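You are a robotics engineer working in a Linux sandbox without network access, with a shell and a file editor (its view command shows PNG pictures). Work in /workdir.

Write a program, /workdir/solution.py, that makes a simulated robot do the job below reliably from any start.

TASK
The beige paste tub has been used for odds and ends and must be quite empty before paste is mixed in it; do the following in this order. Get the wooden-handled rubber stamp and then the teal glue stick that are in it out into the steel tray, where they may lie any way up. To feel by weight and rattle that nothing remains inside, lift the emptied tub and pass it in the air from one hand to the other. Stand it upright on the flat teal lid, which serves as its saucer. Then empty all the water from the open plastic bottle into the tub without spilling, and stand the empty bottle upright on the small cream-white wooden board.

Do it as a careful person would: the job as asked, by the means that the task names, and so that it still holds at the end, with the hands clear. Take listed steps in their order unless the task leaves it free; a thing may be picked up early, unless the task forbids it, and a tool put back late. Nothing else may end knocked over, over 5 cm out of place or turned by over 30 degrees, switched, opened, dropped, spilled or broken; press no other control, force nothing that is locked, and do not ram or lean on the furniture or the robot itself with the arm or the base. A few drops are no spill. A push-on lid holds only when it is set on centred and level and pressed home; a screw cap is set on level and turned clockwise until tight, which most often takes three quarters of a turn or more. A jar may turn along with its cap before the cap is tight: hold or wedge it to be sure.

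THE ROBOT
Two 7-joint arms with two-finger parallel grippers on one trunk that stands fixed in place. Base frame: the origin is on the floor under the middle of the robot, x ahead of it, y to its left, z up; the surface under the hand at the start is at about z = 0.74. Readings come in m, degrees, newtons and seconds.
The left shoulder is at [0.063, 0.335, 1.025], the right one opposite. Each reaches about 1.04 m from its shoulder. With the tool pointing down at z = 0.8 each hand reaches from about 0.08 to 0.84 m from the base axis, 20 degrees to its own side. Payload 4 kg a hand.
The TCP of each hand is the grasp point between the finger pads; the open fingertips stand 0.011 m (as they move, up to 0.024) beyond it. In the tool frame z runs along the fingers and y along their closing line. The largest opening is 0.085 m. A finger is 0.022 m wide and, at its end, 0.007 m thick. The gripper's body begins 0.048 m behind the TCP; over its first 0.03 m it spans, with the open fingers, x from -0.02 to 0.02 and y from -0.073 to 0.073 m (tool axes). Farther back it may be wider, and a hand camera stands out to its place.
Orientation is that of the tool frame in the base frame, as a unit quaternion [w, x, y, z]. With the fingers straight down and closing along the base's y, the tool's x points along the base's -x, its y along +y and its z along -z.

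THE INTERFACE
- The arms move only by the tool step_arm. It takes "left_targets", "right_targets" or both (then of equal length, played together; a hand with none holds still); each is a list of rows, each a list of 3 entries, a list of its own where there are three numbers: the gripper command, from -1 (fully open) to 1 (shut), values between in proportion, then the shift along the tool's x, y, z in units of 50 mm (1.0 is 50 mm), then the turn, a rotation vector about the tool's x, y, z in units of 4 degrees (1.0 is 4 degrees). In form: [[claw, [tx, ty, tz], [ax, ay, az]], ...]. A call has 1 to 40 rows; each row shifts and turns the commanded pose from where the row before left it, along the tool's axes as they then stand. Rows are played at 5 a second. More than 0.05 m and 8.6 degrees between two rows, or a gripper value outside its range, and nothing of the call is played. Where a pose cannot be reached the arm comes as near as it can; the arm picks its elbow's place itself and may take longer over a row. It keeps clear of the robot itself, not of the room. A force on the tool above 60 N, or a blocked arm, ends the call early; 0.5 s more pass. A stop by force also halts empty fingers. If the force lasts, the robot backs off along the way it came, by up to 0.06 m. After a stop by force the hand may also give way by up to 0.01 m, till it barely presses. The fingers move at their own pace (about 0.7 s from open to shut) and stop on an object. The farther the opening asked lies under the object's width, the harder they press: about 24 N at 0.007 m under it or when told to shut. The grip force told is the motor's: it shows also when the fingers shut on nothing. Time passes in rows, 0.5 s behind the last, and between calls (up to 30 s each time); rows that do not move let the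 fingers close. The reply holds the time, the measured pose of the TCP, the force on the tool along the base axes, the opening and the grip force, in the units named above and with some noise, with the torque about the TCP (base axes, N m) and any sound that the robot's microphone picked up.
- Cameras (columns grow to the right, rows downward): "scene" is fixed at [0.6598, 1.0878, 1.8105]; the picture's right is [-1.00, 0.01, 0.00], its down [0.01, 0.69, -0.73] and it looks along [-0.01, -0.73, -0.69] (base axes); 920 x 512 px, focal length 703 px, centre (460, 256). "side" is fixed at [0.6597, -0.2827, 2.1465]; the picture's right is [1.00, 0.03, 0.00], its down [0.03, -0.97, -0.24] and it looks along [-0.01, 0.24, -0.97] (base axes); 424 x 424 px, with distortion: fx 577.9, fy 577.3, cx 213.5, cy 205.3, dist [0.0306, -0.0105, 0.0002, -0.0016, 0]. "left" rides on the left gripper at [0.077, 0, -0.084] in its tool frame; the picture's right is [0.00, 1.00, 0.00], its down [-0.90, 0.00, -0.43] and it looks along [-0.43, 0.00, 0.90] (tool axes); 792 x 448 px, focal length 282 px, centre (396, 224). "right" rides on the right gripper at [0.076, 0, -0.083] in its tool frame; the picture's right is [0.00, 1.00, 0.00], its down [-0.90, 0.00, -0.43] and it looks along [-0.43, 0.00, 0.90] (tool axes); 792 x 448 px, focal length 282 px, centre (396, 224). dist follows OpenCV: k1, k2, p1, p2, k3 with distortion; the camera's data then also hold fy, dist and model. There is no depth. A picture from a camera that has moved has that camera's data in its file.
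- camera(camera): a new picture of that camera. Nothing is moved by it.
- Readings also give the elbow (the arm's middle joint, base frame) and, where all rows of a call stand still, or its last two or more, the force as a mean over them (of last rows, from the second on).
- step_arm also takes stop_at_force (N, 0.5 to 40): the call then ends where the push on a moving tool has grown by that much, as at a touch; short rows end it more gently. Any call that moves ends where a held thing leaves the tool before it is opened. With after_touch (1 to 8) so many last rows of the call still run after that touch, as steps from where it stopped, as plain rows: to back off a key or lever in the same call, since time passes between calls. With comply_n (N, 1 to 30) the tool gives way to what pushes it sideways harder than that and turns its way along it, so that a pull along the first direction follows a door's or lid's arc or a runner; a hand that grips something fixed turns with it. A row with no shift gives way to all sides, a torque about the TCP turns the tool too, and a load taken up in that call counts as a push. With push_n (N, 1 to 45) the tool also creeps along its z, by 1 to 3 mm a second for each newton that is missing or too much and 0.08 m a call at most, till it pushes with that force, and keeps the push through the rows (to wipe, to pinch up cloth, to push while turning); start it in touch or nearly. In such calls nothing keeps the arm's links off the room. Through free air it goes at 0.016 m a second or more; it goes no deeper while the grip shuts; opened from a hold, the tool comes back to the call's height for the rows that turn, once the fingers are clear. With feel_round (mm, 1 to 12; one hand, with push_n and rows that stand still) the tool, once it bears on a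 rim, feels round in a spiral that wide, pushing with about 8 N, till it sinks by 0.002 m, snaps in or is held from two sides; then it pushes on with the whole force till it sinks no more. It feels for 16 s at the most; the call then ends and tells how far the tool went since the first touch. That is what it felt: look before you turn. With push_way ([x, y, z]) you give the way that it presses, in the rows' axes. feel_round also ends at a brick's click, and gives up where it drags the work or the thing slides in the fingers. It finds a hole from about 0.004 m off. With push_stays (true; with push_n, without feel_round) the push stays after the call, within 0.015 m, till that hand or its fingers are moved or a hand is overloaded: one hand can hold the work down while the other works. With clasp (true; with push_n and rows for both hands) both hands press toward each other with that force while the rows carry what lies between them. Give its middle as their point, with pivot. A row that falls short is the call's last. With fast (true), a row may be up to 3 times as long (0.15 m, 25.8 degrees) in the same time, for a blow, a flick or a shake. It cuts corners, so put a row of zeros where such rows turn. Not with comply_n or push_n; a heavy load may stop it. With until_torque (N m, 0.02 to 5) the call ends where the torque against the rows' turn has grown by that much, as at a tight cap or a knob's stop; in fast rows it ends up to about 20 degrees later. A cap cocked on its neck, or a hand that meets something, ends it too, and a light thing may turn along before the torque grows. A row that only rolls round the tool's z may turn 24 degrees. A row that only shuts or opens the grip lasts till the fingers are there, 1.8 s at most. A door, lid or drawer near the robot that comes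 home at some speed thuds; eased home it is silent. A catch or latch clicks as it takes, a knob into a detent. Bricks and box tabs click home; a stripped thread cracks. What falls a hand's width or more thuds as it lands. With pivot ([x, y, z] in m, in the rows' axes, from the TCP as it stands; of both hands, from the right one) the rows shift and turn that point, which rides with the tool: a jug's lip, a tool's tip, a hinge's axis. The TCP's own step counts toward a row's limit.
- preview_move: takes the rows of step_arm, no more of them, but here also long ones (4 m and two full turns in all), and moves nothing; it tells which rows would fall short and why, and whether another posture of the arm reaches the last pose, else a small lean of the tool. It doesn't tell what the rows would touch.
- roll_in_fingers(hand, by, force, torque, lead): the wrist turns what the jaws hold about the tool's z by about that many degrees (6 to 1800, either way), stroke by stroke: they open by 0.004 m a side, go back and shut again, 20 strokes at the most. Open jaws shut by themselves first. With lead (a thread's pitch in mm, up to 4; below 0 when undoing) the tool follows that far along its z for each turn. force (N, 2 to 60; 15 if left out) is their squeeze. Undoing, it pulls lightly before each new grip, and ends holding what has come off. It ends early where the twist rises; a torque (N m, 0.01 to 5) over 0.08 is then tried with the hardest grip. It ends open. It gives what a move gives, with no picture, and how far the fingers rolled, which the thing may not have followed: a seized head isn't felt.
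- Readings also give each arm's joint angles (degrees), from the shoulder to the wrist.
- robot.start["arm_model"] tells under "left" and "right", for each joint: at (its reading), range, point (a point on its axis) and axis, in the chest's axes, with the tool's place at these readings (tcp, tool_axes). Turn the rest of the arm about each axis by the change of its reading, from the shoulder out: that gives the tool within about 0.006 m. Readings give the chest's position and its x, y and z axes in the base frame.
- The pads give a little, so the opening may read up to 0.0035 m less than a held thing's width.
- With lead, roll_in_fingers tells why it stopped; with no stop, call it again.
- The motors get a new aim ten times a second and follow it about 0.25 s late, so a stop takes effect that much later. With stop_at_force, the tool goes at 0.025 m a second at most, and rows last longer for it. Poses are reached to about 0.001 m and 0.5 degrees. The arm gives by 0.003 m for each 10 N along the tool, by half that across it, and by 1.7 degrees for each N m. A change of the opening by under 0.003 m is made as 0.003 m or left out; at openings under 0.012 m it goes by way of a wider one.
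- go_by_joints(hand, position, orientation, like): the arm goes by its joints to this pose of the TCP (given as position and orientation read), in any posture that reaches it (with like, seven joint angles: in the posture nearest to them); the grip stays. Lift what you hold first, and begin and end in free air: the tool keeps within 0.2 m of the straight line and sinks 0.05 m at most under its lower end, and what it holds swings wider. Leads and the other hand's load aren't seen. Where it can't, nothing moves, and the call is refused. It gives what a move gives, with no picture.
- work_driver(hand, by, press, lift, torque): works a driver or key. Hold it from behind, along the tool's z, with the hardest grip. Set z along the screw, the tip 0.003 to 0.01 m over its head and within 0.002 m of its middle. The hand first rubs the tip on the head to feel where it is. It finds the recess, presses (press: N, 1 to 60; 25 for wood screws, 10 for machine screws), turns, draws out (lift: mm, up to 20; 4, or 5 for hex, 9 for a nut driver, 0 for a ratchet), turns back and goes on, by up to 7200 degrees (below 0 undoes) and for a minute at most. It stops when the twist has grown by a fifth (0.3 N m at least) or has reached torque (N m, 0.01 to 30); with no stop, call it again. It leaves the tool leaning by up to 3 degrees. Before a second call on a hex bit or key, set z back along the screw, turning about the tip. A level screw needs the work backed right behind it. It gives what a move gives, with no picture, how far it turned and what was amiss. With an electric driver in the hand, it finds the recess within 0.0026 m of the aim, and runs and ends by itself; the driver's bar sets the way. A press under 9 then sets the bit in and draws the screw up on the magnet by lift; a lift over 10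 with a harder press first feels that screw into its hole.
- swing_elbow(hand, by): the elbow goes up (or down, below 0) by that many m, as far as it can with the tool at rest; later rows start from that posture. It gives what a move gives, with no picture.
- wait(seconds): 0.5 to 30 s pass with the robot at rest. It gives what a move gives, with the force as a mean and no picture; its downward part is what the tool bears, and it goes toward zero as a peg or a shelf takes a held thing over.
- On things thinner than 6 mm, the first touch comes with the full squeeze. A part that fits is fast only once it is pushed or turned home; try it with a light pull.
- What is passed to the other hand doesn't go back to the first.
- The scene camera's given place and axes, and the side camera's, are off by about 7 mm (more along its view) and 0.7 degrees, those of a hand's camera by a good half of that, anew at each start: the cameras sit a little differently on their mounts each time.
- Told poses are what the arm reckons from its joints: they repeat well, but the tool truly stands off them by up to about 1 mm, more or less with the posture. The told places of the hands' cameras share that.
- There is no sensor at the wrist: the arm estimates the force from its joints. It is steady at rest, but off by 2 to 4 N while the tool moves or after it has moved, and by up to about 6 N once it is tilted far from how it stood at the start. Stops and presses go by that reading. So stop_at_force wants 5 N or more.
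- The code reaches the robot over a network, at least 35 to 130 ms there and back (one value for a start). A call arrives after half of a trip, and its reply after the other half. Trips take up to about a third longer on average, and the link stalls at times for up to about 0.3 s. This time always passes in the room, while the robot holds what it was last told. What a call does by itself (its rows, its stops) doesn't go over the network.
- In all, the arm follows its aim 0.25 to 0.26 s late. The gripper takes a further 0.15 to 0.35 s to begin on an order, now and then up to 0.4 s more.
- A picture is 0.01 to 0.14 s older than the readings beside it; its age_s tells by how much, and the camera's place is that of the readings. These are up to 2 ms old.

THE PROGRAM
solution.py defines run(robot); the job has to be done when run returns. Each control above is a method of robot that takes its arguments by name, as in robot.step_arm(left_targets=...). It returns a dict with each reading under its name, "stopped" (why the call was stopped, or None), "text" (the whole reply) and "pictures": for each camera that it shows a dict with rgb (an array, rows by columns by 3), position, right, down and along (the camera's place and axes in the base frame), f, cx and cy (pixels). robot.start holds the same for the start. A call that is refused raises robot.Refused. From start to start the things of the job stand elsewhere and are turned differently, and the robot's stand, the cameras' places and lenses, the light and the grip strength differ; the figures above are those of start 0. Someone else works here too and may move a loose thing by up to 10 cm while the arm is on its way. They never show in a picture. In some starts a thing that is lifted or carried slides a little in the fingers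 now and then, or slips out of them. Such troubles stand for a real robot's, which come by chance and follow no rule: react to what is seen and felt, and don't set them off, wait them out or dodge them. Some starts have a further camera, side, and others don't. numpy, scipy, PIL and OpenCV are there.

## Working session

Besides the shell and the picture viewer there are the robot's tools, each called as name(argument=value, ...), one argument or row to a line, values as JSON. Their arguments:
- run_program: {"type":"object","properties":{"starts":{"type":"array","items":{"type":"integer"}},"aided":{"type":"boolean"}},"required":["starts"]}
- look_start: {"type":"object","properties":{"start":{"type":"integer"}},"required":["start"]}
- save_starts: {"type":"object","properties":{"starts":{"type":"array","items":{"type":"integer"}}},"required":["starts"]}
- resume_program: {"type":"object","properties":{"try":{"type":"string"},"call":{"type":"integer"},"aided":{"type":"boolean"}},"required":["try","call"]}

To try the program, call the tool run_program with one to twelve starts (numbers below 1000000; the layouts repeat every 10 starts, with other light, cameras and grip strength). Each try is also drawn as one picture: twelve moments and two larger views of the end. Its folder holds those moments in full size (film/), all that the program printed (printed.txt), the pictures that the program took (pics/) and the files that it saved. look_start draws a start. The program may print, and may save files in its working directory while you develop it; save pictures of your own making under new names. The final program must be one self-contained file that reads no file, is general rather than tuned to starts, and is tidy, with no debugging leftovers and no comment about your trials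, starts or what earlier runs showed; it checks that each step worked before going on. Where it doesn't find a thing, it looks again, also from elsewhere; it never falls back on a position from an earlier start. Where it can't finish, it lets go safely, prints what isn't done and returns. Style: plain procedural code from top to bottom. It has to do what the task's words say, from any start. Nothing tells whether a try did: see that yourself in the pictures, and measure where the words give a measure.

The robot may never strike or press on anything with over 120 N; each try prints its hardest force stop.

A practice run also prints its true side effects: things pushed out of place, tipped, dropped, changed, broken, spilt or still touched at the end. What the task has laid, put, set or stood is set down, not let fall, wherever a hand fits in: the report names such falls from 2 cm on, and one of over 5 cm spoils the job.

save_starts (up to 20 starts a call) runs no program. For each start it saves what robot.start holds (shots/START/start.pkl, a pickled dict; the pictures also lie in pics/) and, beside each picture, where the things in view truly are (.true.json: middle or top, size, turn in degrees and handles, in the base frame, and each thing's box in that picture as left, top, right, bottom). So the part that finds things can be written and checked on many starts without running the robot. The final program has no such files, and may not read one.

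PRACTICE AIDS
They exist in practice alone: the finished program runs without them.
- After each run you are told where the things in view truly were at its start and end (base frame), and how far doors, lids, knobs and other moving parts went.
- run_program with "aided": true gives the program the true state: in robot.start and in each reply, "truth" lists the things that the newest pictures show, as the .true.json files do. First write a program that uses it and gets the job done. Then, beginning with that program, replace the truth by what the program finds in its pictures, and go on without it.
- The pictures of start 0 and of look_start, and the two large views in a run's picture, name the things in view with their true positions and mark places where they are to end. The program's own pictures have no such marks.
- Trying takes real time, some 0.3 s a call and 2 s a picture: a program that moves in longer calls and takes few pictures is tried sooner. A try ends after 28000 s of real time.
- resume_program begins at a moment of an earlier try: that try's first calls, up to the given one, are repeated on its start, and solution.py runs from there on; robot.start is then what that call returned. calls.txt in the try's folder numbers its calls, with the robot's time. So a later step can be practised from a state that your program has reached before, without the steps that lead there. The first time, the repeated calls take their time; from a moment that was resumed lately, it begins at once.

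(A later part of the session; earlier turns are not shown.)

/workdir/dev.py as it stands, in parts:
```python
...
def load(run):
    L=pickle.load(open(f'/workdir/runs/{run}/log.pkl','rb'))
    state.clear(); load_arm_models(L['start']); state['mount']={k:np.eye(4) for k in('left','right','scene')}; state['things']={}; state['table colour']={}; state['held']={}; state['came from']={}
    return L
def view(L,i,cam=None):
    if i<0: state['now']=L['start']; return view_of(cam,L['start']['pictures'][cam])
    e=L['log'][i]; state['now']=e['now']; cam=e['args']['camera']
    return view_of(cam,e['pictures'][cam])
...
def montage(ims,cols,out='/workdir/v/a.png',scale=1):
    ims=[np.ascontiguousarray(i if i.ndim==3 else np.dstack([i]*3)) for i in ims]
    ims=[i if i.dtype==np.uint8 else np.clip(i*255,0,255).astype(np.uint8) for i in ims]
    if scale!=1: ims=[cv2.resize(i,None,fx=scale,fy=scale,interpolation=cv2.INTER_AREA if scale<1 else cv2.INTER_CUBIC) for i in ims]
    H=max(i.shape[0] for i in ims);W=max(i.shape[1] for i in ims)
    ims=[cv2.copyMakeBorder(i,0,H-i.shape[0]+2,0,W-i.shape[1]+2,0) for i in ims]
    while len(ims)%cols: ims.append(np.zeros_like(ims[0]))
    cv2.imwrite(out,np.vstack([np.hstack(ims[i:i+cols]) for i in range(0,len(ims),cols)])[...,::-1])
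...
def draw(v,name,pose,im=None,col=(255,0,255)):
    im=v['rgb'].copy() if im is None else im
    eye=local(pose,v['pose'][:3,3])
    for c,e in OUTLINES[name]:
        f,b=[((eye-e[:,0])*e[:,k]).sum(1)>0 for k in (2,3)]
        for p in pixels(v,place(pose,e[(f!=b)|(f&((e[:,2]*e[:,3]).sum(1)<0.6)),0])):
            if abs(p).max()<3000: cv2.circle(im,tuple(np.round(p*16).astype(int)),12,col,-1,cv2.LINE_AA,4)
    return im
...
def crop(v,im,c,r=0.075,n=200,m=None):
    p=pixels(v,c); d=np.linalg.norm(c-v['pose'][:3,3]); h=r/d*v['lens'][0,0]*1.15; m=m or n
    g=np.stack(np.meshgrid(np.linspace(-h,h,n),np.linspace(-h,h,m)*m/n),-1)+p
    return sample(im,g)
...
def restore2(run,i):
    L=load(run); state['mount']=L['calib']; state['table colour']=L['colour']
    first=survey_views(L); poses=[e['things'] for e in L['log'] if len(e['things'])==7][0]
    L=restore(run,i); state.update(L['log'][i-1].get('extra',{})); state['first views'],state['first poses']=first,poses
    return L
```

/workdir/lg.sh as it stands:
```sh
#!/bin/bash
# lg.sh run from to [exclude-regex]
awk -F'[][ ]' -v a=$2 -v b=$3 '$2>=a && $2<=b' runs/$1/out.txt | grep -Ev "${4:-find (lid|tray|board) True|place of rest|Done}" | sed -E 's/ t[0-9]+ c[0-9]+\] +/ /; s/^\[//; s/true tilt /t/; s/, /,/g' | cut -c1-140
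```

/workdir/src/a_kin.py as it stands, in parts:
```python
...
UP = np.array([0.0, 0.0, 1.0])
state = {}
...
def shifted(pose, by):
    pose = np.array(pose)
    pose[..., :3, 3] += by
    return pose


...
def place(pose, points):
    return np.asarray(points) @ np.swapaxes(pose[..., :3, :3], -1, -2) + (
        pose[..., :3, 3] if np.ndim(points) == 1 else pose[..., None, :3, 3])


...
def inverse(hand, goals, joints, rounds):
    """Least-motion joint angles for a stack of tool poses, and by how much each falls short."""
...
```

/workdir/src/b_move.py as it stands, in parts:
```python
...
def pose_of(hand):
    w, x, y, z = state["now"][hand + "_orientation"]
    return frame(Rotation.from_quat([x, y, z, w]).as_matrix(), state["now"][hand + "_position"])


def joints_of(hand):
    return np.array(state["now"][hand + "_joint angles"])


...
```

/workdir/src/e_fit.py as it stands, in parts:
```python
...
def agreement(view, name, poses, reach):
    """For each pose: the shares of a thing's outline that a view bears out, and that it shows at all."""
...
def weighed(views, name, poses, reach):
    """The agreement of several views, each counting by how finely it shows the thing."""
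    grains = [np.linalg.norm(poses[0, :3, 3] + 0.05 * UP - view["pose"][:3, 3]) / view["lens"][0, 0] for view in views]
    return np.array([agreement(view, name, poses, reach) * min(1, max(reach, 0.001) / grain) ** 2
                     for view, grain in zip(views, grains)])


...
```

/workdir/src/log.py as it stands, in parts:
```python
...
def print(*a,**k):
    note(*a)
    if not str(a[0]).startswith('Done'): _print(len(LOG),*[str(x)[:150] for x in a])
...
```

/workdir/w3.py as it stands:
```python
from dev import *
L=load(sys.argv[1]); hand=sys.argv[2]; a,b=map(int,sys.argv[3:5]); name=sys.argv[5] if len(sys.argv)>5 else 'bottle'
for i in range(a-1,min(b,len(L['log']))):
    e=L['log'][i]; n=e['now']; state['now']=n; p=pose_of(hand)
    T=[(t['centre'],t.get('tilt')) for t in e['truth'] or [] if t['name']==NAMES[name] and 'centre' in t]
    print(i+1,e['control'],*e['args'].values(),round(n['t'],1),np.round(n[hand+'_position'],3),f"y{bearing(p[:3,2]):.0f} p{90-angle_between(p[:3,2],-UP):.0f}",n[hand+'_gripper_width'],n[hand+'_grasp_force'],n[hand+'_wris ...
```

run_program(
  starts=[110,111,112,113,114],
)

```text
start 110: the program ran to its end; ended at 376 s after 203 calls; force stops 0; side effects: none; picture: runs/019_start110/film.png
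truly, at the start (base frame, m): rubber stamp middle [0.623, -0.063, 0.791], turned -142.0 degrees; steel tray top [0.466, 0.218, 0.744], turned -166.0 degrees; glue stick middle [0.583, -0.095, 0.808], turned -139.0 degrees; paste tub middle [0.611, -0.071, 0.778], turned -140.0 degrees; tub lid middle [0.424, -0.108, 0.746], turned -142.0 degrees; water bottle middle [0.66, -0.219, 0.846], turned -131.0 degrees; primed board middle [0.958, 0.234, 0.744], turned -169.0 degrees
truly, at the end (base frame, m): rubber stamp middle [0.399, 0.201, 0.783], turned -103.0 degrees; steel tray top [0.466, 0.218, 0.744], turned -166.0 degrees; glue stick middle [0.464, 0.22, 0.792], turned -50.0 degrees; paste tub middle [0.424, -0.11, 0.791], turned -137.0 degrees; tub lid middle [0.424, -0.108, 0.746], turned -142.0 degrees; water bottle middle [0.956, 0.237, 0.854], turned -109.0 degrees; primed board middle [0.958, 0.234, 0.744], turned -169.0 degrees; sponge middle [0.41, -0.452, 0.756]; paper ball middle [0.383, -0.551, 0.755]; paper ball middle [0.509, -0.367, 0.757]; practice sheet middle [0.593, -0.494, 0.74], its own corners [[0.615, -0.368, 0.74], [0.467, -0.516, 0.74], [0.571, -0.621, 0.74], [0.72, -0.472, 0.74]], 100% lying open; pot sharpener middle [0.532, 0.232, 0.76], turned -135.0 degrees; steel tray middle [0.466, 0.218, 0.753], turned -166.0 degrees; sharpener crank middle [0.443, -0.759, 0.801], turned to 0.0 degrees (shut 0.0, open 360.0); ruler middle [0.611, 0.28, 0.764], turned -111.0 degrees
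truly, parts that move: sharpener crank turns from 0 (shut) to 360 (open) degrees: 0 at the start, 0 to 0 on the way, 0 at the end; shavings drawer slides from 0 (shut) to 46 (open) mm: 0 at the start, 0 to 0 on the way, 0 at the end

start 111: the program ran to its end; ended at 533 s after 214 calls; force stops 0; side effects: none; picture: runs/019_start111/film.png
truly, at the start (base frame, m): rubber stamp middle [0.623, -0.063, 0.791], turned -142.0 degrees; steel tray top [0.466, 0.218, 0.744], turned -166.0 degrees; glue stick middle [0.583, -0.095, 0.808], turned -139.0 degrees; paste tub middle [0.611, -0.071, 0.778], turned -140.0 degrees; tub lid middle [0.448, -0.133, 0.746], turned -5.0 degrees; water bottle middle [0.528, -0.288, 0.846], turned 46.0 degrees; primed board middle [0.88, 0.132, 0.744], turned 28.0 degrees; steel tray middle [0.466, 0.218, 0.753], turned -166.0 degrees; pot sharpener middle [0.532, 0.231, 0.76], turned -135.0 degrees; ruler middle [0.611, 0.28, 0.764], turned -112.0 degrees; paper ball middle [0.509, -0.367, 0.757]; sponge middle [0.41, -0.453, 0.756]
truly, at the end (base frame, m): rubber stamp middle [0.397, 0.198, 0.783], turned -84.0 degrees; steel tray top [0.466, 0.218, 0.744], turned -166.0 degrees; glue stick middle [0.464, 0.221, 0.792], turned -49.0 degrees; paste tub middle [0.448, -0.133, 0.791], turned 149.0 degrees; tub lid middle [0.448, -0.133, 0.746], turned -5.0 degrees; water bottle middle [0.878, 0.13, 0.855], turned 10.0 degrees; primed board middle [0.88, 0.132, 0.744], turned 28.0 degrees; sponge middle [0.41, -0.453, 0.756]; paper ball middle [0.383, -0.551, 0.755]; paper ball middle [0.509, -0.367, 0.757]; practice sheet middle [0.593, -0.494, 0.74], its own corners [[0.615, -0.368, 0.74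], [0.467, -0.516, 0.74], [0.571, -0.621, 0.74], [0.72, -0.472, 0.74]], 100% lying open; pot sharpener middle [0.532, 0.231, 0.76], turned -135.0 degrees; steel tray middle [0.466, 0.218, 0.753], turned -166.0 degrees; sharpener crank middle [0.443, -0.759, 0.801], turned to 0.0 degrees (shut 0.0, open 360.0); ruler middle [0.611, 0.28, 0.764], turned -112.0 degrees
truly, parts that move: shavings drawer slides from 0 (shut) to 46 (open) mm: 0 at the start, 0 to 0 on the way, 0 at the end; sharpener crank turns from 0 (shut) to 360 (open) degrees: 0 at the start, 0 to 0 on the way, 0 at the end
214 In clearing the hands and looking the work over, the bottle is not to be seen.

start 112: the program ran to its end; ended at 354 s after 195 calls; force stops 0; side effects: none; picture: runs/019_start112/film.png
truly, at the start (base frame, m): rubber stamp middle [0.694, -0.063, 0.791], turned -142.0 degrees; steel tray top [0.536, 0.218, 0.744], turned -166.0 degrees; glue stick middle [0.654, -0.095, 0.808], turned -139.0 degrees; paste tub middle [0.682, -0.071, 0.778], turned -140.0 degrees; tub lid middle [0.501, -0.102, 0.746], turned 33.0 degrees; water bottle middle [0.677, -0.263, 0.846], turned 96.0 degrees; primed board middle [0.952, 0.233, 0.744], turned -142.0 degrees; steel tray middle [0.536, 0.218, 0.753], turned -166.0 degrees; pot sharpener middle [0.603, 0.231, 0.76], turned -135.0 degrees; ruler middle [0.681, 0.28, 0.764], turned -112.0 degrees
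truly, at the end (base frame, m): rubber stamp middle [0.469, 0.199, 0.783], turned -98.0 degrees; steel tray top [0.536, 0.218, 0.744], turned -166.0 degrees; glue stick middle [0.536, 0.216, 0.792], turned -109.0 degrees; paste tub middle [0.501, -0.102, 0.791], turned -54.0 degrees; tub lid middle [0.501, -0.102, 0.746], turned 33.0 degrees; water bottle middle [0.952, 0.232, 0.854], turned 160.0 degrees; primed board middle [0.952, 0.233, 0.744], turned -142.0 degrees; sponge middle [0.481, -0.453, 0.756]; paper ball middle [0.453, -0.551, 0.755]; paper ball middle [0.579, -0.367, 0.757]

start 113: the program ran to its end; ended at 536 s after 214 calls; force stops 0; side effects: none; picture: runs/019_start113/film.png
truly, at the start (base frame, m): rubber stamp middle [0.623, -0.063, 0.791], turned -142.0 degrees; steel tray top [0.466, 0.218, 0.744], turned -166.0 degrees; glue stick middle [0.583, -0.095, 0.808], turned -139.0 degrees; paste tub middle [0.611, -0.071, 0.778], turned -140.0 degrees; tub lid middle [0.475, -0.147, 0.746], turned 146.0 degrees; water bottle middle [0.619, -0.253, 0.846], turned -138.0 degrees; primed board middle [0.873, 0.148, 0.744], turned -50.0 degrees; paper ball middle [0.509, -0.367, 0.757]; sponge middle [0.41, -0.452, 0.756]
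truly, at the end (base frame, m): rubber stamp middle [0.404, 0.201, 0.783], turned -86.0 degrees; steel tray top [0.466, 0.218, 0.744], turned -166.0 degrees; glue stick middle [0.459, 0.239, 0.792], turned -34.0 degrees; paste tub middle [0.475, -0.147, 0.791], turned 22.0 degrees; tub lid middle [0.475, -0.147, 0.746], turned 146.0 degrees; water bottle middle [0.87, 0.148, 0.855], turned -40.0 degrees; primed board middle [0.873, 0.148, 0.744], turned -50.0 degrees; sponge middle [0.41, -0.452, 0.756]; paper ball middle [0.383, -0.551, 0.755]; paper ball middle [0.509, -0.367, 0.757]; practice sheet middle [0.593, -0.494, 0.74], its own corners [[0.615, -0.368, 0.74], [0.467, -0.516, 0.74], [0.571, -0.621, 0.74], [0.72, -0.472, 0.74]], 100% lying open; pot sharpener middle [0.532, 0.232, 0.76], turned -135.0 degrees; sharpener crank middle [0.443, -0.759, 0.801], turned to 0.0 degrees (shut 0.0, open 360.0); steel tray middle [0.466, 0.218, 0.753], turned -166.0 degrees; ruler middle [0.611, 0.28, 0.764], turned -112.0 degrees; shavings drawer middle [0.485, -0.71, 0.763], slid to 0.0 (shut 0.0, open 0.046)
truly, parts that move: sharpener crank turns from 0 (shut) to 360 (open) degrees: 0 at the start, 0 to 0 on the way, 0 at the end; shavings drawer slides from 0 (shut) to 46 (open) mm: 0 at the start, 0 to 0 on the way, 0 at the end
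214 In clearing the hands and looking the work over, the bottle is not to be seen.

start 114: the program ran to its end; ended at 461 s after 212 calls; force stops 0; side effects: none; picture: runs/019_start114/film.png
truly, at the start (base frame, m): rubber stamp middle [0.659, -0.098, 0.791], turned -142.0 degrees; steel tray top [0.501, 0.183, 0.744], turned -166.0 degrees; glue stick middle [0.619, -0.13, 0.808], turned -139.0 degrees; paste tub middle [0.647, -0.106, 0.778], turned -140.0 degrees; tub lid middle [0.523, -0.201, 0.746], turned 93.0 degrees; water bottle middle [0.874, -0.365, 0.846], turned 101.0 degrees; primed board middle [0.919, 0.12, 0.744], turned 92.0 degrees; steel tray middle [0.501, 0.183, 0.753], turned -166.0 degrees
truly, at the end (base frame, m): rubber stamp middle [0.451, 0.168, 0.783], turned -98.0 degrees; steel tray top [0.501, 0.183, 0.744], turned -166.0 degrees; glue stick middle [0.504, 0.206, 0.792], turned -35.0 degrees; paste tub middle [0.523, -0.201, 0.791], turned -38.0 degrees; tub lid middle [0.523, -0.201, 0.746], turned 93.0 degrees; water bottle middle [0.918, 0.121, 0.855], turned 129.0 degrees; primed board middle [0.919, 0.12, 0.744], turned 92.0 degrees; sponge middle [0.446, -0.488, 0.756]; paper ball middle [0.418, -0.587, 0.755]; paper ball middle [0.544, -0.402, 0.757]; practice sheet middle [0.629, -0.53, 0.74], its own corners [[0.651, -0.403, 0.74], [0.502, -0.551, 0.74], [0.607, -0.656, 0.74], [0.755, -0.508, 0.74]], 100% lying open
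```

run_program(
  starts=[115,116,117,118,119],
)

```text
start 115: the program ran to its end; ended at 371 s after 195 calls; force stops 0; side effects: none; picture: runs/020_start115/film.png
truly, at the start (base frame, m): rubber stamp middle [0.623, -0.063, 0.791], turned -142.0 degrees; steel tray top [0.466, 0.218, 0.744], turned -166.0 degrees; glue stick middle [0.583, -0.095, 0.808], turned -139.0 degrees; paste tub middle [0.611, -0.071, 0.778], turned -140.0 degrees; tub lid middle [0.325, -0.006, 0.746], turned 76.0 degrees; water bottle middle [0.585, -0.233, 0.846], turned -95.0 degrees; primed board middle [0.905, 0.136, 0.744], turned -33.0 degrees; steel tray middle [0.466, 0.218, 0.753], turned -166.0 degrees; pot sharpener middle [0.532, 0.232, 0.76], turned -135.0 degrees; paper ball middle [0.509, -0.367, 0.757]; ruler middle [0.611, 0.28, 0.764], turned -112.0 degrees; sponge middle [0.41, -0.452, 0.756]
truly, at the end (base frame, m): rubber stamp middle [0.407, 0.2, 0.783], turned -98.0 degrees; steel tray top [0.466, 0.218, 0.744], turned -166.0 degrees; glue stick middle [0.461, 0.239, 0.792], turned -94.0 degrees; paste tub middle [0.326, -0.007, 0.791], turned -115.0 degrees; tub lid middle [0.325, -0.006, 0.746], turned 76.0 degrees; water bottle middle [0.904, 0.138, 0.855], turned -97.0 degrees; primed board middle [0.905, 0.136, 0.744], turned -33.0 degrees; sponge middle [0.41, -0.452, 0.756]; paper ball middle [0.383, -0.551, 0.755]; paper ball middle [0.509, -0.367, 0.757]; practice sheet middle [0.593, -0.494, 0.74], its own corners [[0.615, -0.368, 0.74], [0.467, -0.516, 0.74], [0.571, -0.621, 0.74], [0.72, -0.472, 0.74]], 100% lying open; pot sharpener middle [0.532, 0.232, 0.76], turned -135.0 degrees; steel tray middle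 [0.466, 0.218, 0.753], turned -166.0 degrees; ruler middle [0.611, 0.28, 0.764], turned -112.0 degrees; sharpener crank middle [0.443, -0.759, 0.801], turned to 0.0 degrees (shut 0.0, open 360.0)
truly, parts that move: sharpener crank turns from 0 (shut) to 360 (open) degrees: 0 at the start, 0 to 0 on the way, 0 at the end; shavings drawer slides from 0 (shut) to 46 (open) mm: 0 at the start, 0 to 0 on the way, 0 at the end

start 116: the program ran to its end; ended at 366 s after 195 calls; force stops 0; side effects: none; picture: runs/020_start116/film.png
truly, at the start (base frame, m): rubber stamp middle [0.623, -0.134, 0.791], turned -142.0 degrees; steel tray top [0.466, 0.147, 0.744], turned -166.0 degrees; glue stick middle [0.583, -0.166, 0.808], turned -139.0 degrees; paste tub middle [0.611, -0.141, 0.778], turned -140.0 degrees; tub lid middle [0.367, -0.124, 0.746], turned 31.0 degrees; water bottle middle [0.628, -0.351, 0.846], turned 36.0 degrees; primed board middle [0.904, 0.069, 0.744], turned 64.0 degrees; pot sharpener middle [0.532, 0.161, 0.76], turned -135.0 degrees; steel tray middle [0.466, 0.147, 0.753], turned -166.0 degrees; ruler middle [0.611, 0.209, 0.764], turned -112.0 degrees
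truly, at the end (base frame, m): rubber stamp middle [0.403, 0.127, 0.783], turned -89.0 degrees; steel tray top [0.466, 0.147, 0.744], turned -166.0 degrees; glue stick middle [0.466, 0.146, 0.792], turned -80.0 degrees; paste tub middle [0.367, -0.124, 0.791], turned -153.0 degrees; tub lid middle [0.367, -0.124, 0.746], turned 31.0 degrees; water bottle middle [0.905, 0.071, 0.855], turned 63.0 degrees; primed board middle [0.904, 0.069, 0.744], turned 64.0 degrees; sponge middle [0.41, -0.523, 0.756]; paper ball middle [0.509, -0.438, 0.757]; practice sheet middle [0.593, -0.565, 0.74], its own corners [[0.615, -0.438, 0.74], [0.467, -0.587, 0.74], [0.571, -0.691, 0.74], [0.72, -0.543, 0.74]], 100% lying open

start 117: the program ran to its end; ended at 398 s after 210 calls; force stops 0; side effects: none; picture: runs/020_start117/film.png
truly, at the start (base frame, m): rubber stamp middle [0.694, -0.063, 0.791], turned -142.0 degrees; steel tray top [0.536, 0.218, 0.744], turned -166.0 degrees; glue stick middle [0.654, -0.095, 0.808], turned -139.0 degrees; paste tub middle [0.682, -0.071, 0.778], turned -140.0 degrees; tub lid middle [0.402, -0.011, 0.746], turned 27.0 degrees; water bottle middle [0.769, -0.273, 0.846], turned 76.0 degrees; primed board middle [0.962, 0.236, 0.744], turned -152.0 degrees; paper ball middle [0.579, -0.367, 0.757]
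truly, at the end (base frame, m): rubber stamp middle [0.467, 0.199, 0.783], turned -102.0 degrees; steel tray top [0.536, 0.218, 0.744], turned -166.0 degrees; glue stick middle [0.538, 0.219, 0.792], turned -109.0 degrees; paste tub middle [0.402, -0.012, 0.791], turned -70.0 degrees; tub lid middle [0.402, -0.011, 0.746], turned 27.0 degrees; water bottle middle [0.963, 0.237, 0.854], turned 127.0 degrees; primed board middle [0.962, 0.236, 0.744], turned -152.0 degrees; sponge middle [0.481, -0.452, 0.756]; paper ball middle [0.453, -0.551, 0.755]; paper ball middle [0.579, -0.367, 0.757]
134 STOPPED stopped in row 7 (left hand): the arm was blocked; the commanded pose is now the measured one
134 Trying again, as the left hand was stopped: stopped in row 7 (left hand): the arm was blocked; the commanded pose is now the measured one.
136 STOPPED stopped in row 4 (left hand): the arm was blocked; the commanded pose is now the measured one
136 Trying again, as the left hand was stopped: stopped in row 4 (left hand): the arm was blocked; the commanded pose is now the measured one.
138 STOPPED stopped in row 4 (left hand): the arm was blocked; the commanded pose is now the measured one
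138 Trying again, as the left hand was stopped: stopped in row 4 (left hand): the arm was blocked; the commanded pose is now the measured one.

start 118: the program ran to its end; ended at 370 s after 195 calls; force stops 0; side effects: none; picture: runs/020_start118/film.png
truly, at the start (base frame, m): rubber stamp middle [0.659, -0.098, 0.791], turned -142.0 degrees; steel tray top [0.501, 0.183, 0.744], turned -166.0 degrees; glue stick middle [0.619, -0.13, 0.808], turned -139.0 degrees; paste tub middle [0.647, -0.106, 0.778], turned -140.0 degrees; tub lid middle [0.491, -0.171, 0.746], turned 80.0 degrees; water bottle middle [0.722, -0.306, 0.846], turned -38.0 degrees; primed board middle [0.808, 0.098, 0.744], turned 54.0 degrees
truly, at the end (base frame, m): rubber stamp middle [0.414, 0.157, 0.783], turned -84.0 degrees; steel tray top [0.501, 0.183, 0.744], turned -166.0 degrees; glue stick middle [0.501, 0.182, 0.792], turned -94.0 degrees; paste tub middle [0.489, -0.171, 0.791], turned -104.0 degrees; tub lid middle [0.491, -0.171, 0.746], turned 80.0 degrees; water bottle middle [0.808, 0.099, 0.855], turned -36.0 degrees; primed board middle [0.808, 0.098, 0.744], turned 54.0 degrees; sponge middle [0.446, -0.488, 0.756]; paper ball middle [0.418, -0.587, 0.755]; paper ball middle [0.544, -0.402, 0.757]

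start 119: the program ran to its end; ended at 394 s after 198 calls; force stops 0; side effects: none; picture: runs/020_start119/film.png
truly, at the start (base frame, m): rubber stamp middle [0.694, -0.063, 0.791], turned -142.0 degrees; steel tray top [0.536, 0.218, 0.744], turned -166.0 degrees; glue stick middle [0.654, -0.095, 0.808], turned -139.0 degrees; paste tub middle [0.682, -0.071, 0.778], turned -140.0 degrees; tub lid middle [0.379, 0.007, 0.746], turned -20.0 degrees; water bottle middle [0.709, -0.26, 0.846], turned 22.0 degrees; primed board middle [0.989, 0.265, 0.744], turned -130.0 degrees; steel tray middle [0.536, 0.218, 0.753], turned -166.0 degrees; pot sharpener middle [0.603, 0.232, 0.76], turned -135.0 degrees; paper ball middle [0.579, -0.367, 0.757]
truly, at the end (base frame, m): rubber stamp middle [0.468, 0.2, 0.783], turned -98.0 degrees; steel tray top [0.536, 0.218, 0.744], turned -166.0 degrees; glue stick middle [0.52, 0.239, 0.792], turned -95.0 degrees; paste tub middle [0.378, 0.006, 0.791], turned -119.0 degrees; tub lid middle [0.379, 0.007, 0.746], turned -20.0 degrees; water bottle middle [0.99, 0.264, 0.854], turned 102.0 degrees; primed board middle [0.989, 0.265, 0.744], turned -130.0 degrees; sponge middle [0.481, -0.452, 0.756]; paper ball middle [0.453, -0.551, 0.755]; paper ball middle [0.579, -0.367, 0.757]
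```

```bash
cd /workdir && python3 summ.py 019 020 | cut -c1-420; ./lg.sh 020_start117 118 150 "find (lid|tray|board) True|Done"; python3 w3.py 020_start117 left 128 142 | cut -c1-170; ./lg.sh 019_start111 186 215 "find (lid|tray|board) True|Done"
```

```text
019_start110 rs rg rt lt lb |  | 33:its place of rest s0.77 J; 46:touch 5.1/6; 75:touch 4.0/2; 121:touch 1.8/2; 190:touch 2.0/2
019_start111 rs rg rt lt rb | flid.49 fbot.42 hbot.43 | 9:its place of rest s0.74 J; 22:the stamp s0.82 J; 42:touch 2.3/2; 71:touch 4.3/2; 117:touch 1.2/2; 186:touch 0.5/2; 199:MISS bottle; 202:MISS bottle; 205:MISS bottle; 208:MISS bottle; 211:MISS bottle; 214:MISS bottle
019_start112 rs rg rt lt lb | fbot.49 fsta.49 hbot.38 | 38:touch 1.9/2; 67:touch -1.2/2; 113:touch 1.8/2; 182:touch 1.7/2
019_start113 rs rg rt lt lb | hbot.46 | 33:its place of rest s0.77 J; 42:touch 2.5/2; 71:touch 1.5/2; 117:touch -0.2/2; 186:touch 1.4/2; 199:MISS bottle; 202:MISS bottle; 205:MISS bottle; 208:MISS bottle; 211:MISS bottle; 214:MISS bottle
019_start114 rs rg rt lt rb | fbot.30 hbot.46 | 38:touch 3.1/2; 67:touch 2.1/2; 113:touch 1.2/2; 127:its place of rest s0.77 J; 178:a view s2.11 J; 190:touch 0.9/2; 203:MISS bottle; 206:MISS bottle; 209:MISS bottle
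020_start115 rs rg rt lt lb | fbot.37 hbot.37 | 38:touch 2.9/2; 67:touch -0.6/2; 113:touch 0.5/2; 125:the bottle s2.76 J; 182:touch 0.4/2
020_start116 rs rg rt lt lb | hbot.43 | 38:touch 2.7/2; 67:touch 0.5/2; 113:touch 0.4/2; 182:touch 0.6/2
020_start117 rs rg rt lt lb | fbot.45 hbot.44 | 38:touch 2.6/2; 67:touch -0.7/2; 113:touch 4.1/2; 134:STOPPED stopped in row 7 (left hand): the arm was blocked; the commanded pose is now the m; 134:Trying again, as the left hand was stopped: stopped in row 7 (left hand): the arm was bloc; 136:STOPPED stopped in row 4 (left hand): the arm was blocked; the commanded pose is now the m; 136:Trying again, as the left hand
020_start118 rs rg rt lt rb | fbot.37 hbot.47 | 38:touch 1.9/2; 67:touch -0.2/2; 113:touch 0.9/2; 182:touch -0.2/2
020_start119 rs rg rt lt lb | fbot.44 fsta.48 hbot.47 | 38:touch -0.6/2; 67:touch -1.6/2; 113:touch 1.3/2; 182:touch 0.1/2; 195:MISS bottle
121 find tub True [0.402,-0.012,0.753] 0d q0.64
122 enter left its place of rest n45 k4 s0.98 1 [0.4,0.45,1.12] y-31 p60 dq7
123 enter right its place of rest n43 k4 s0.98 1 [0.4,-0.45,1.12] y30 p60 dq0
125 enter left the bottle n12 k11 s2.48 1 [0.68,-0.25,0.89] y-15 p20 dq27
128 find bottle True [0.771,-0.274,0.74] 0d q0.45
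130 take left bottle 0.0612 [1.1,-0.8,2.6]
134 STOPPED stopped in row 7 (left hand): the arm was blocked; the commanded pose is now the measured one
134 Trying again,as the left hand was stopped: stopped in row 7 (left hand): the arm was blocked; the commanded pose is now the measured one
136 STOPPED stopped in row 4 (left hand): the arm was blocked; the commanded pose is now the measured one
136 Trying again,as the left hand was stopped: stopped in row 4 (left hand): the arm was blocked; the commanded pose is now the measured one
138 STOPPED stopped in row 4 (left hand): the arm was blocked; the commanded pose is now the measured one
138 Trying again,as the left hand was stopped: stopped in row 4 (left hand): the arm was blocked; the commanded pose is now the measured one
141 enter right a view n248 k69 s2.22 1 [0.7,-0.46,0.91] y75 p25 dq1
144 hold bottle [0.738,-0.243,0.785] 11d q0.45->0.47 by 1mm 1d
145 enter right its place of rest n45 k3 s0.98 1 [0.4,-0.45,1.12] y60 p40 dq1
148 find tub True [0.401,-0.012,0.753] 0d q0.81
148 find glue True [0.536,0.22,0.823] 0d q0.75
148 find stamp True [0.467,0.197,0.806] 0d q0.63
128 camera scene 263.2 [ 0.678 -0.246  0.886] y-15 p20 0.0851 0.0 [1.7, -2.5, -1.5]
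129 step_arm 11 15 269.8 [ 0.77  -0.276  0.855] y-15 p20 0.0851 0.0 [1.5, -1.5, -0.2]
130 step_arm 1 271.6 [ 0.77  -0.275  0.856] y-15 p20 0.0612 25.8 [1.1, -0.8, 2.6]
131 wait 0.5 272.6 [ 0.77  -0.275  0.856] y-15 p20 0.0612 25.8 [1.2, -0.8, 2.8]
132 step_arm 4 274.0 [ 0.769 -0.275  0.857] y-15 p20 0.0608 25.2 [1.6, -1.2, -4.8]
133 wait 0.5 275.0 [ 0.77  -0.275  0.858] y-15 p20 0.0608 25.6 [1.6, -1.2, -4.7]
134 step_arm 7 277.5 [ 0.763 -0.267  0.861] y-14 p24 0.0608 25.0 [0.8, -1.2, -4.4]
135 wait 0.5 278.5 [ 0.763 -0.266  0.858] y-14 p24 0.0608 24.8 [1.4, -0.4, -4.7]
136 step_arm 4 280.4 [ 0.759 -0.263  0.862] y-13 p26 0.0608 25.3 [2.1, -0.8, -4.0]
137 wait 0.5 281.4 [ 0.759 -0.262  0.86 ] y-13 p26 0.0608 25.5 [1.5, -0.6, -4.7]
138 step_arm 4 283.2 [ 0.755 -0.259  0.864] y-13 p28 0.0608 25.1 [0.3, -2.1, -6.0]
139 wait 0.5 284.3 [ 0.756 -0.259  0.868] y-13 p28 0.0608 24.9 [0.5, -0.1, -4.8]
140 step_arm 3 285.6 [ 0.755 -0.258  0.898] y-12 p28 0.0608 25.3 [1.2, -1.7, -5.2]
141 step_arm 11 290.7 [ 0.755 -0.258  0.898] y-12 p29 0.0608 25.4 [-0.1, -1.6, -4.5]
142 camera left 290.7 [ 0.755 -0.258  0.898] y-12 p29 0.0608 25.4 [-0.1, -1.6, -4.5]
186 touch right 0.5mm calls 2
189 hold bottle [0.881,0.131,0.749] 0d q0.53->0.53 by 0mm 0d
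194 find bottle True [0.878,0.127,0.748] 0d q0.42
195 enter left its place of rest n45 k3 s0.96 1 [0.4,0.45,1.12] y-60 p40 dq6
196 enter right its place of rest n45 k2 s0.98 1 [0.4,-0.45,1.12] y60 p60 dq1
199 find tub True [0.448,-0.132,0.753] 0d q0.74
199 find bottle False [0.878,0.127,0.748] 0d q0.19
199 find glue True [0.465,0.219,0.823] 0d q0.66
199 find stamp True [0.398,0.2,0.806] 0d q0.53
200 enter left a view n297 k39 s2.42 1 [0.81,0.2,0.98] y-45 p65 dq1
202 enter left its place of rest n45 k2 s0.97 1 [0.4,0.45,1.12] y-60 p60 dq1
202 find bottle False [0.878,0.127,0.748] 0d q0.20
203 enter right a view n371 k67 s2.44 1 [0.7,-0.34,0.97] y60 p65 dq1
205 enter right its place of rest n45 k2 s0.99 1 [0.4,-0.45,1.12] y60 p59 dq1
205 find bottle False [0.878,0.127,0.748] 0d q0.20
206 enter left a view n375 k39 s2.43 1 [0.68,0.27,0.97] y-45 p65 dq0
208 enter left its place of rest n45 k2 s0.98 1 [0.4,0.45,1.12] y-60 p60 dq0
208 find bottle False [0.878,0.127,0.748] 0d q0.21
209 enter right a view n465 k75 s2.44 1 [0.45,-0.35,0.97] y91 p65 dq1
211 enter right its place of rest n45 k2 s0.99 1 [0.4,-0.45,1.12] y59 p60 dq1
211 find bottle False [0.878,0.127,0.748] 0d q0.21
212 enter left a view n419 k31 s2.09 1 [0.42,0.3,0.97] y-75 p65 dq0
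214 enter left its place of rest n45 k2 s0.99 1 [0.4,0.45,1.12] y-60 p60 dq1
214 find bottle False [0.878,0.127,0.748] 0d q0.21
214 In clearing the hands and looking the work over,the bottle is not to be seen.
```

```bash
cd /workdir && python3 - <<'E'
from dev import *
L=restore2('020_start117',130)
for i in range(124,152):
    e=L['log'][i]; n=e['now']
    if e['control']!='camera': print(i+1,e['control'],np.round(n['left_joint angles'],1),np.round(n['left_elbow'],3),np.round(n['left_position'],3),n['left_ft_torque'])
state['now']=L['log'][129]['now']
j=joints_of('left')[None]; p=pose_of('left')
for h in (0.01,0.04,0.08): print(h,inverse('left',shifted(p,h*UP)[None],j,20)[0].round(1))
print(state['arm']['left']['range'].T)
montage([view(L,i)['rgb'] for i in (125,127,141,142,143)],2,scale=0.8)
E
grep -n "blocked" runs/020_start117/calls.txt | head -3 | cut -c1-400
```

```text
125 step_arm [  54.8   64.2   -2.7   69.9  113.    43.6 -133.6] [0.283 0.024 1.208] [ 0.678 -0.246  0.886] [-0.01, -0.35, 0.34]
129 step_arm [  49.4   77.3   -4.6   42.9  102.8   35.5 -114.5] [0.331 0.022 1.118] [ 0.77  -0.276  0.855] [0.01, -0.3, -0.01]
130 step_arm [  49.5   77.3   -4.6   42.8  102.5   35.8 -114. ] [0.331 0.022 1.118] [ 0.77  -0.275  0.856] [0.16, -0.22, 0.3]
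131 wait [  49.5   77.3   -4.6   42.8  102.5   35.8 -114. ] [0.331 0.022 1.118] [ 0.77  -0.275  0.856] [0.15, -0.23, 0.32]
132 step_arm [  49.4   76.8   -4.7   43.3  102.    35.7 -113.4] [0.33  0.022 1.121] [ 0.769 -0.275  0.857] [0.11, -0.27, -0.01]
133 wait [  49.4   76.8   -4.7   43.3  102.1   35.7 -113.5] [0.33  0.022 1.121] [ 0.77  -0.275  0.858] [0.1, -0.26, -0.04]
134 step_arm [  48.8   74.7   -6.5   44.    94.6   36.  -102.8] [0.331 0.028 1.137] [ 0.763 -0.267  0.861] [0.11, -0.27, 0.15]
135 wait [  48.8   74.9   -6.5   44.    94.6   36.  -102.9] [0.332 0.028 1.135] [ 0.763 -0.266  0.858] [-0.04, -0.31, -0.01]
136 step_arm [ 48.4  73.7  -7.7  44.2  90.6  36.7 -97.1] [0.332 0.032 1.144] [ 0.759 -0.263  0.862] [-0.09, -0.08, 0.08]
137 wait [ 48.5  73.9  -7.6  44.2  90.8  36.7 -97.3] [0.332 0.031 1.142] [ 0.759 -0.262  0.86 ] [0.01, -0.24, 0.05]
138 step_arm [ 48.1  72.8  -8.9  44.3  87.1  37.6 -92. ] [0.332 0.035 1.15 ] [ 0.755 -0.259  0.864] [0.09, -0.58, 0.2]
139 wait [ 48.1  72.6  -8.8  44.3  87.2  37.6 -92.1] [0.332 0.035 1.152] [ 0.756 -0.259  0.868] [0.03, -0.4, -0.01]
140 step_arm [ 47.5  70.  -10.7  44.1  84.   38.9 -86.6] [0.331 0.042 1.17 ] [ 0.755 -0.258  0.898] [0.19, -0.48, 0.02]
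141 step_arm [ 47.5  70.1 -10.8  44.   83.9  38.9 -86.4] [0.331 0.042 1.169] [ 0.755 -0.258  0.898] [0.19, -0.41, 0.2]
145 step_arm [ 47.5  70.  -10.7  44.   83.9  38.9 -86.4] [0.331 0.043 1.17 ] [ 0.755 -0.258  0.898] [0.04, -0.24, 0.3]
149 wait [ 47.5  70.  -10.7  44.   83.9  38.9 -86.4] [0.331 0.042 1.17 ] [ 0.755 -0.258  0.898] [0.04, -0.27, 0.29]
150 step_arm [  76.5   43.1   -4.2   89.3   54.4  101.8 -127. ] [0.132 0.052 1.333] [0.365 0.027 1.021] [0.22, -0.7, 0.43]
151 step_arm [  76.8   49.2   -3.7   91.1   53.6   96.9 -133.4] [0.138 0.021 1.3  ] [0.365 0.027 0.958] [0.15, -0.63, 0.19]
0.01 [[  49.3   76.3   -4.9   43.3  101.9   35.8 -112.9]]
0.04 [[  49.    73.5   -6.1   43.9   99.7   36.  -109.2]]
0.08 [[  48.4   70.2   -7.8   43.9   96.2   36.5 -103.4]]
[[-175. -126. -175.    2. -175. -117. -175.]
 [ 175.  126.  175.  145.  175.  117.  175.]]
```

View /workdir/v/a.png

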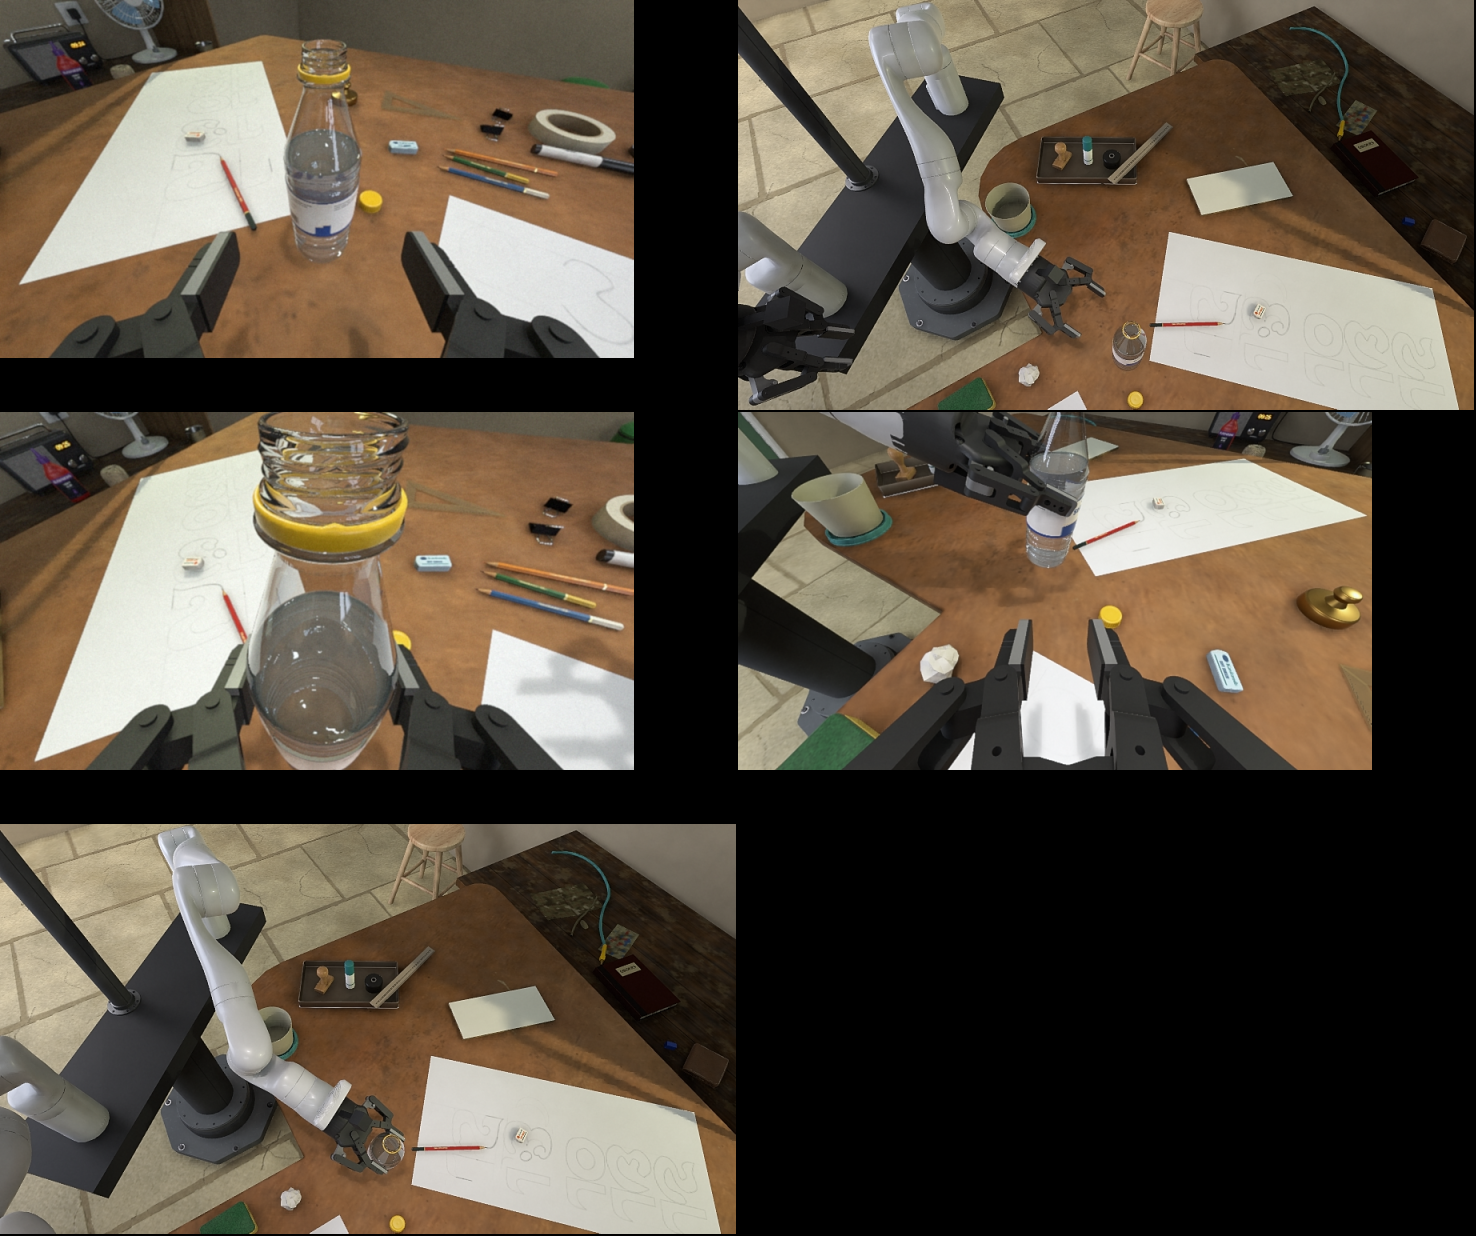

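```bash
cd /workdir && cat > x1.py <<'E'
from dev import *
out=[]
for d in sorted(glob.glob('runs/0[12]*')):
    run=d[5:]
    if int(run[:3])<13 or not os.path.exists(d+'/log.pkl'): continue
    try: L=load(run)
    except Exception: continue
    G=L['log']
    for i,e in enumerate(G):
        if 'lift' in e['stack'] and 'pick_bottle' in e['stack'] and e['control']=='step_arm':
            h=[k for k in e['args'] if k.endswith('targets')][0].split('_')[0]
            a=G[i-1]['now']; b=e['now']; j=[k for k in range(i+1,len(G)) if G[k]['control']=='step_arm'][0]; c=G[j]['now']
            sh=state['arm'][h]['points'][1]; r=np.hypot(*(np.array(a[h+'_position'])-sh)[:2])
            out.append((r,f"{run} {h[0]} r{r:.3f} q2 {a[h+'_joint angles'][1]:.0f} dz {1000*(b[h+'_position'][2]-a[h+'_position'][2]):.1f} {1000*(c[h+'_position'][2]-a[h+'_position'][2]):.1f} w {a[h+'_wrist_force'][2]-c[h+'_wrist_force'][2]:.1f} sh{sh.round(3)}"))
            break
for r,s in sorted(out)[-22:]: print(s)
E
python3 x1.py
```

```text
014_start103 l r0.812 q2 84 dz 9.3 80.0 w 8.3 sh[0.06  0.336 1.025]
019_start110 l r0.814 q2 61 dz 9.2 80.5 w 4.1 sh[0.062 0.335 1.025]
017_start50 l r0.814 q2 69 dz 10.4 80.2 w 5.3 sh[0.063 0.334 1.025]
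016_start40 l r0.816 q2 68 dz 9.5 79.9 w 6.6 sh[0.059 0.335 1.025]
016_start44 r r0.817 q2 67 dz 9.8 80.5 w 5.3 sh[ 0.059 -0.335  1.025]
019_start114 r r0.817 q2 77 dz 8.4 79.7 w 6.4 sh[ 0.058 -0.335  1.025]
018_start52 l r0.855 q2 71 dz 9.0 80.9 w 6.8 sh[0.063 0.334 1.025]
013_start32 l r0.858 q2 75 dz 8.4 80.9 w 7.3 sh[0.06  0.335 1.025]
019_start112 l r0.858 q2 74 dz 7.9 79.4 w 8.0 sh[0.06  0.335 1.025]
016_start42 l r0.859 q2 72 dz 9.3 78.6 w 7.4 sh[0.058 0.335 1.025]
014_start102 l r0.860 q2 75 dz 8.7 80.7 w 7.3 sh[0.06  0.336 1.025]
014_start109 l r0.877 q2 74 dz 9.7 80.4 w 5.8 sh[0.063 0.335 1.025]
020_start119 l r0.877 q2 73 dz 9.5 79.6 w 6.5 sh[0.061 0.335 1.025]
013_start36 l r0.886 q2 68 dz 9.6 80.4 w 4.2 sh[0.061 0.335 1.025]
014_start106 l r0.889 q2 69 dz 9.5 80.2 w 5.5 sh[0.061 0.335 1.025]
020_start116 l r0.890 q2 70 dz 9.0 81.0 w 6.6 sh[0.062 0.335 1.025]
014_start108 l r0.922 q2 78 dz 9.2 79.9 w 5.7 sh[0.061 0.335 1.024]
013_start37 l r0.930 q2 72 dz 9.0 81.6 w 3.7 sh[0.063 0.335 1.025]
018_start57 l r0.931 q2 73 dz 10.2 79.4 w 6.3 sh[0.063 0.334 1.025]
017_start57 l r0.931 q2 72 dz 8.2 80.1 w 8.7 sh[0.063 0.334 1.025]
014_start107 l r0.933 q2 74 dz 8.6 80.1 w 7.4 sh[0.061 0.335 1.025]
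020_start117 l r0.935 q2 77 dz 1.1 5.1 w 7.2 sh[0.062 0.335 1.025]
```

```bash
cd /workdir && python3 - <<'E'
from dev import *
ims=[]
for run,ids in (('019_start111',[192,193,194,197,198,199,201]),('019_start113',[192,193,194,197,198,199,201])):
    L=restore2(run,199); p=state['things']['bottle']
    for i in ids:
        v=view(L,i-1); a=agreement(v,'bottle',p[None],0.0015)[:,0]; w=weighed([v],'bottle',p[None],0.0015)[0,:,0]
        print(run,i,v['camera'],a.round(2),w.round(2))
        ims.append(crop(v,draw(v,'bottle',p) if 0 else v['rgb'],place(p,0.11*UP),0.1,220,300))
montage(ims,7)
E
```

```text
019_start111 192 left [0.43 1.  ] [0.43 1.  ]
019_start111 193 right [0.59 1.  ] [0.59 1.  ]
019_start111 194 scene [0.15 1.  ] [0.09 0.59]
019_start111 197 left [0.27 1.  ] [0.09 0.33]
019_start111 198 right [0. 0.] [0. 0.]
019_start111 199 scene [0.16 1.  ] [0.1  0.59]
019_start111 201 left [0.21 1.  ] [0.21 1.  ]
019_start113 192 left [0.58 1.  ] [0.58 1.  ]
019_start113 193 right [0.63 1.  ] [0.63 1.  ]
019_start113 194 scene [0.22 1.  ] [0.14 0.65]
019_start113 197 left [0. 0.] [0. 0.]
019_start113 198 right [0.18 0.25] [0.04 0.06]
019_start113 199 scene [0.22 1.  ] [0.14 0.65]
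019_start113 201 left [0.3 1. ] [0.3 1. ]
```

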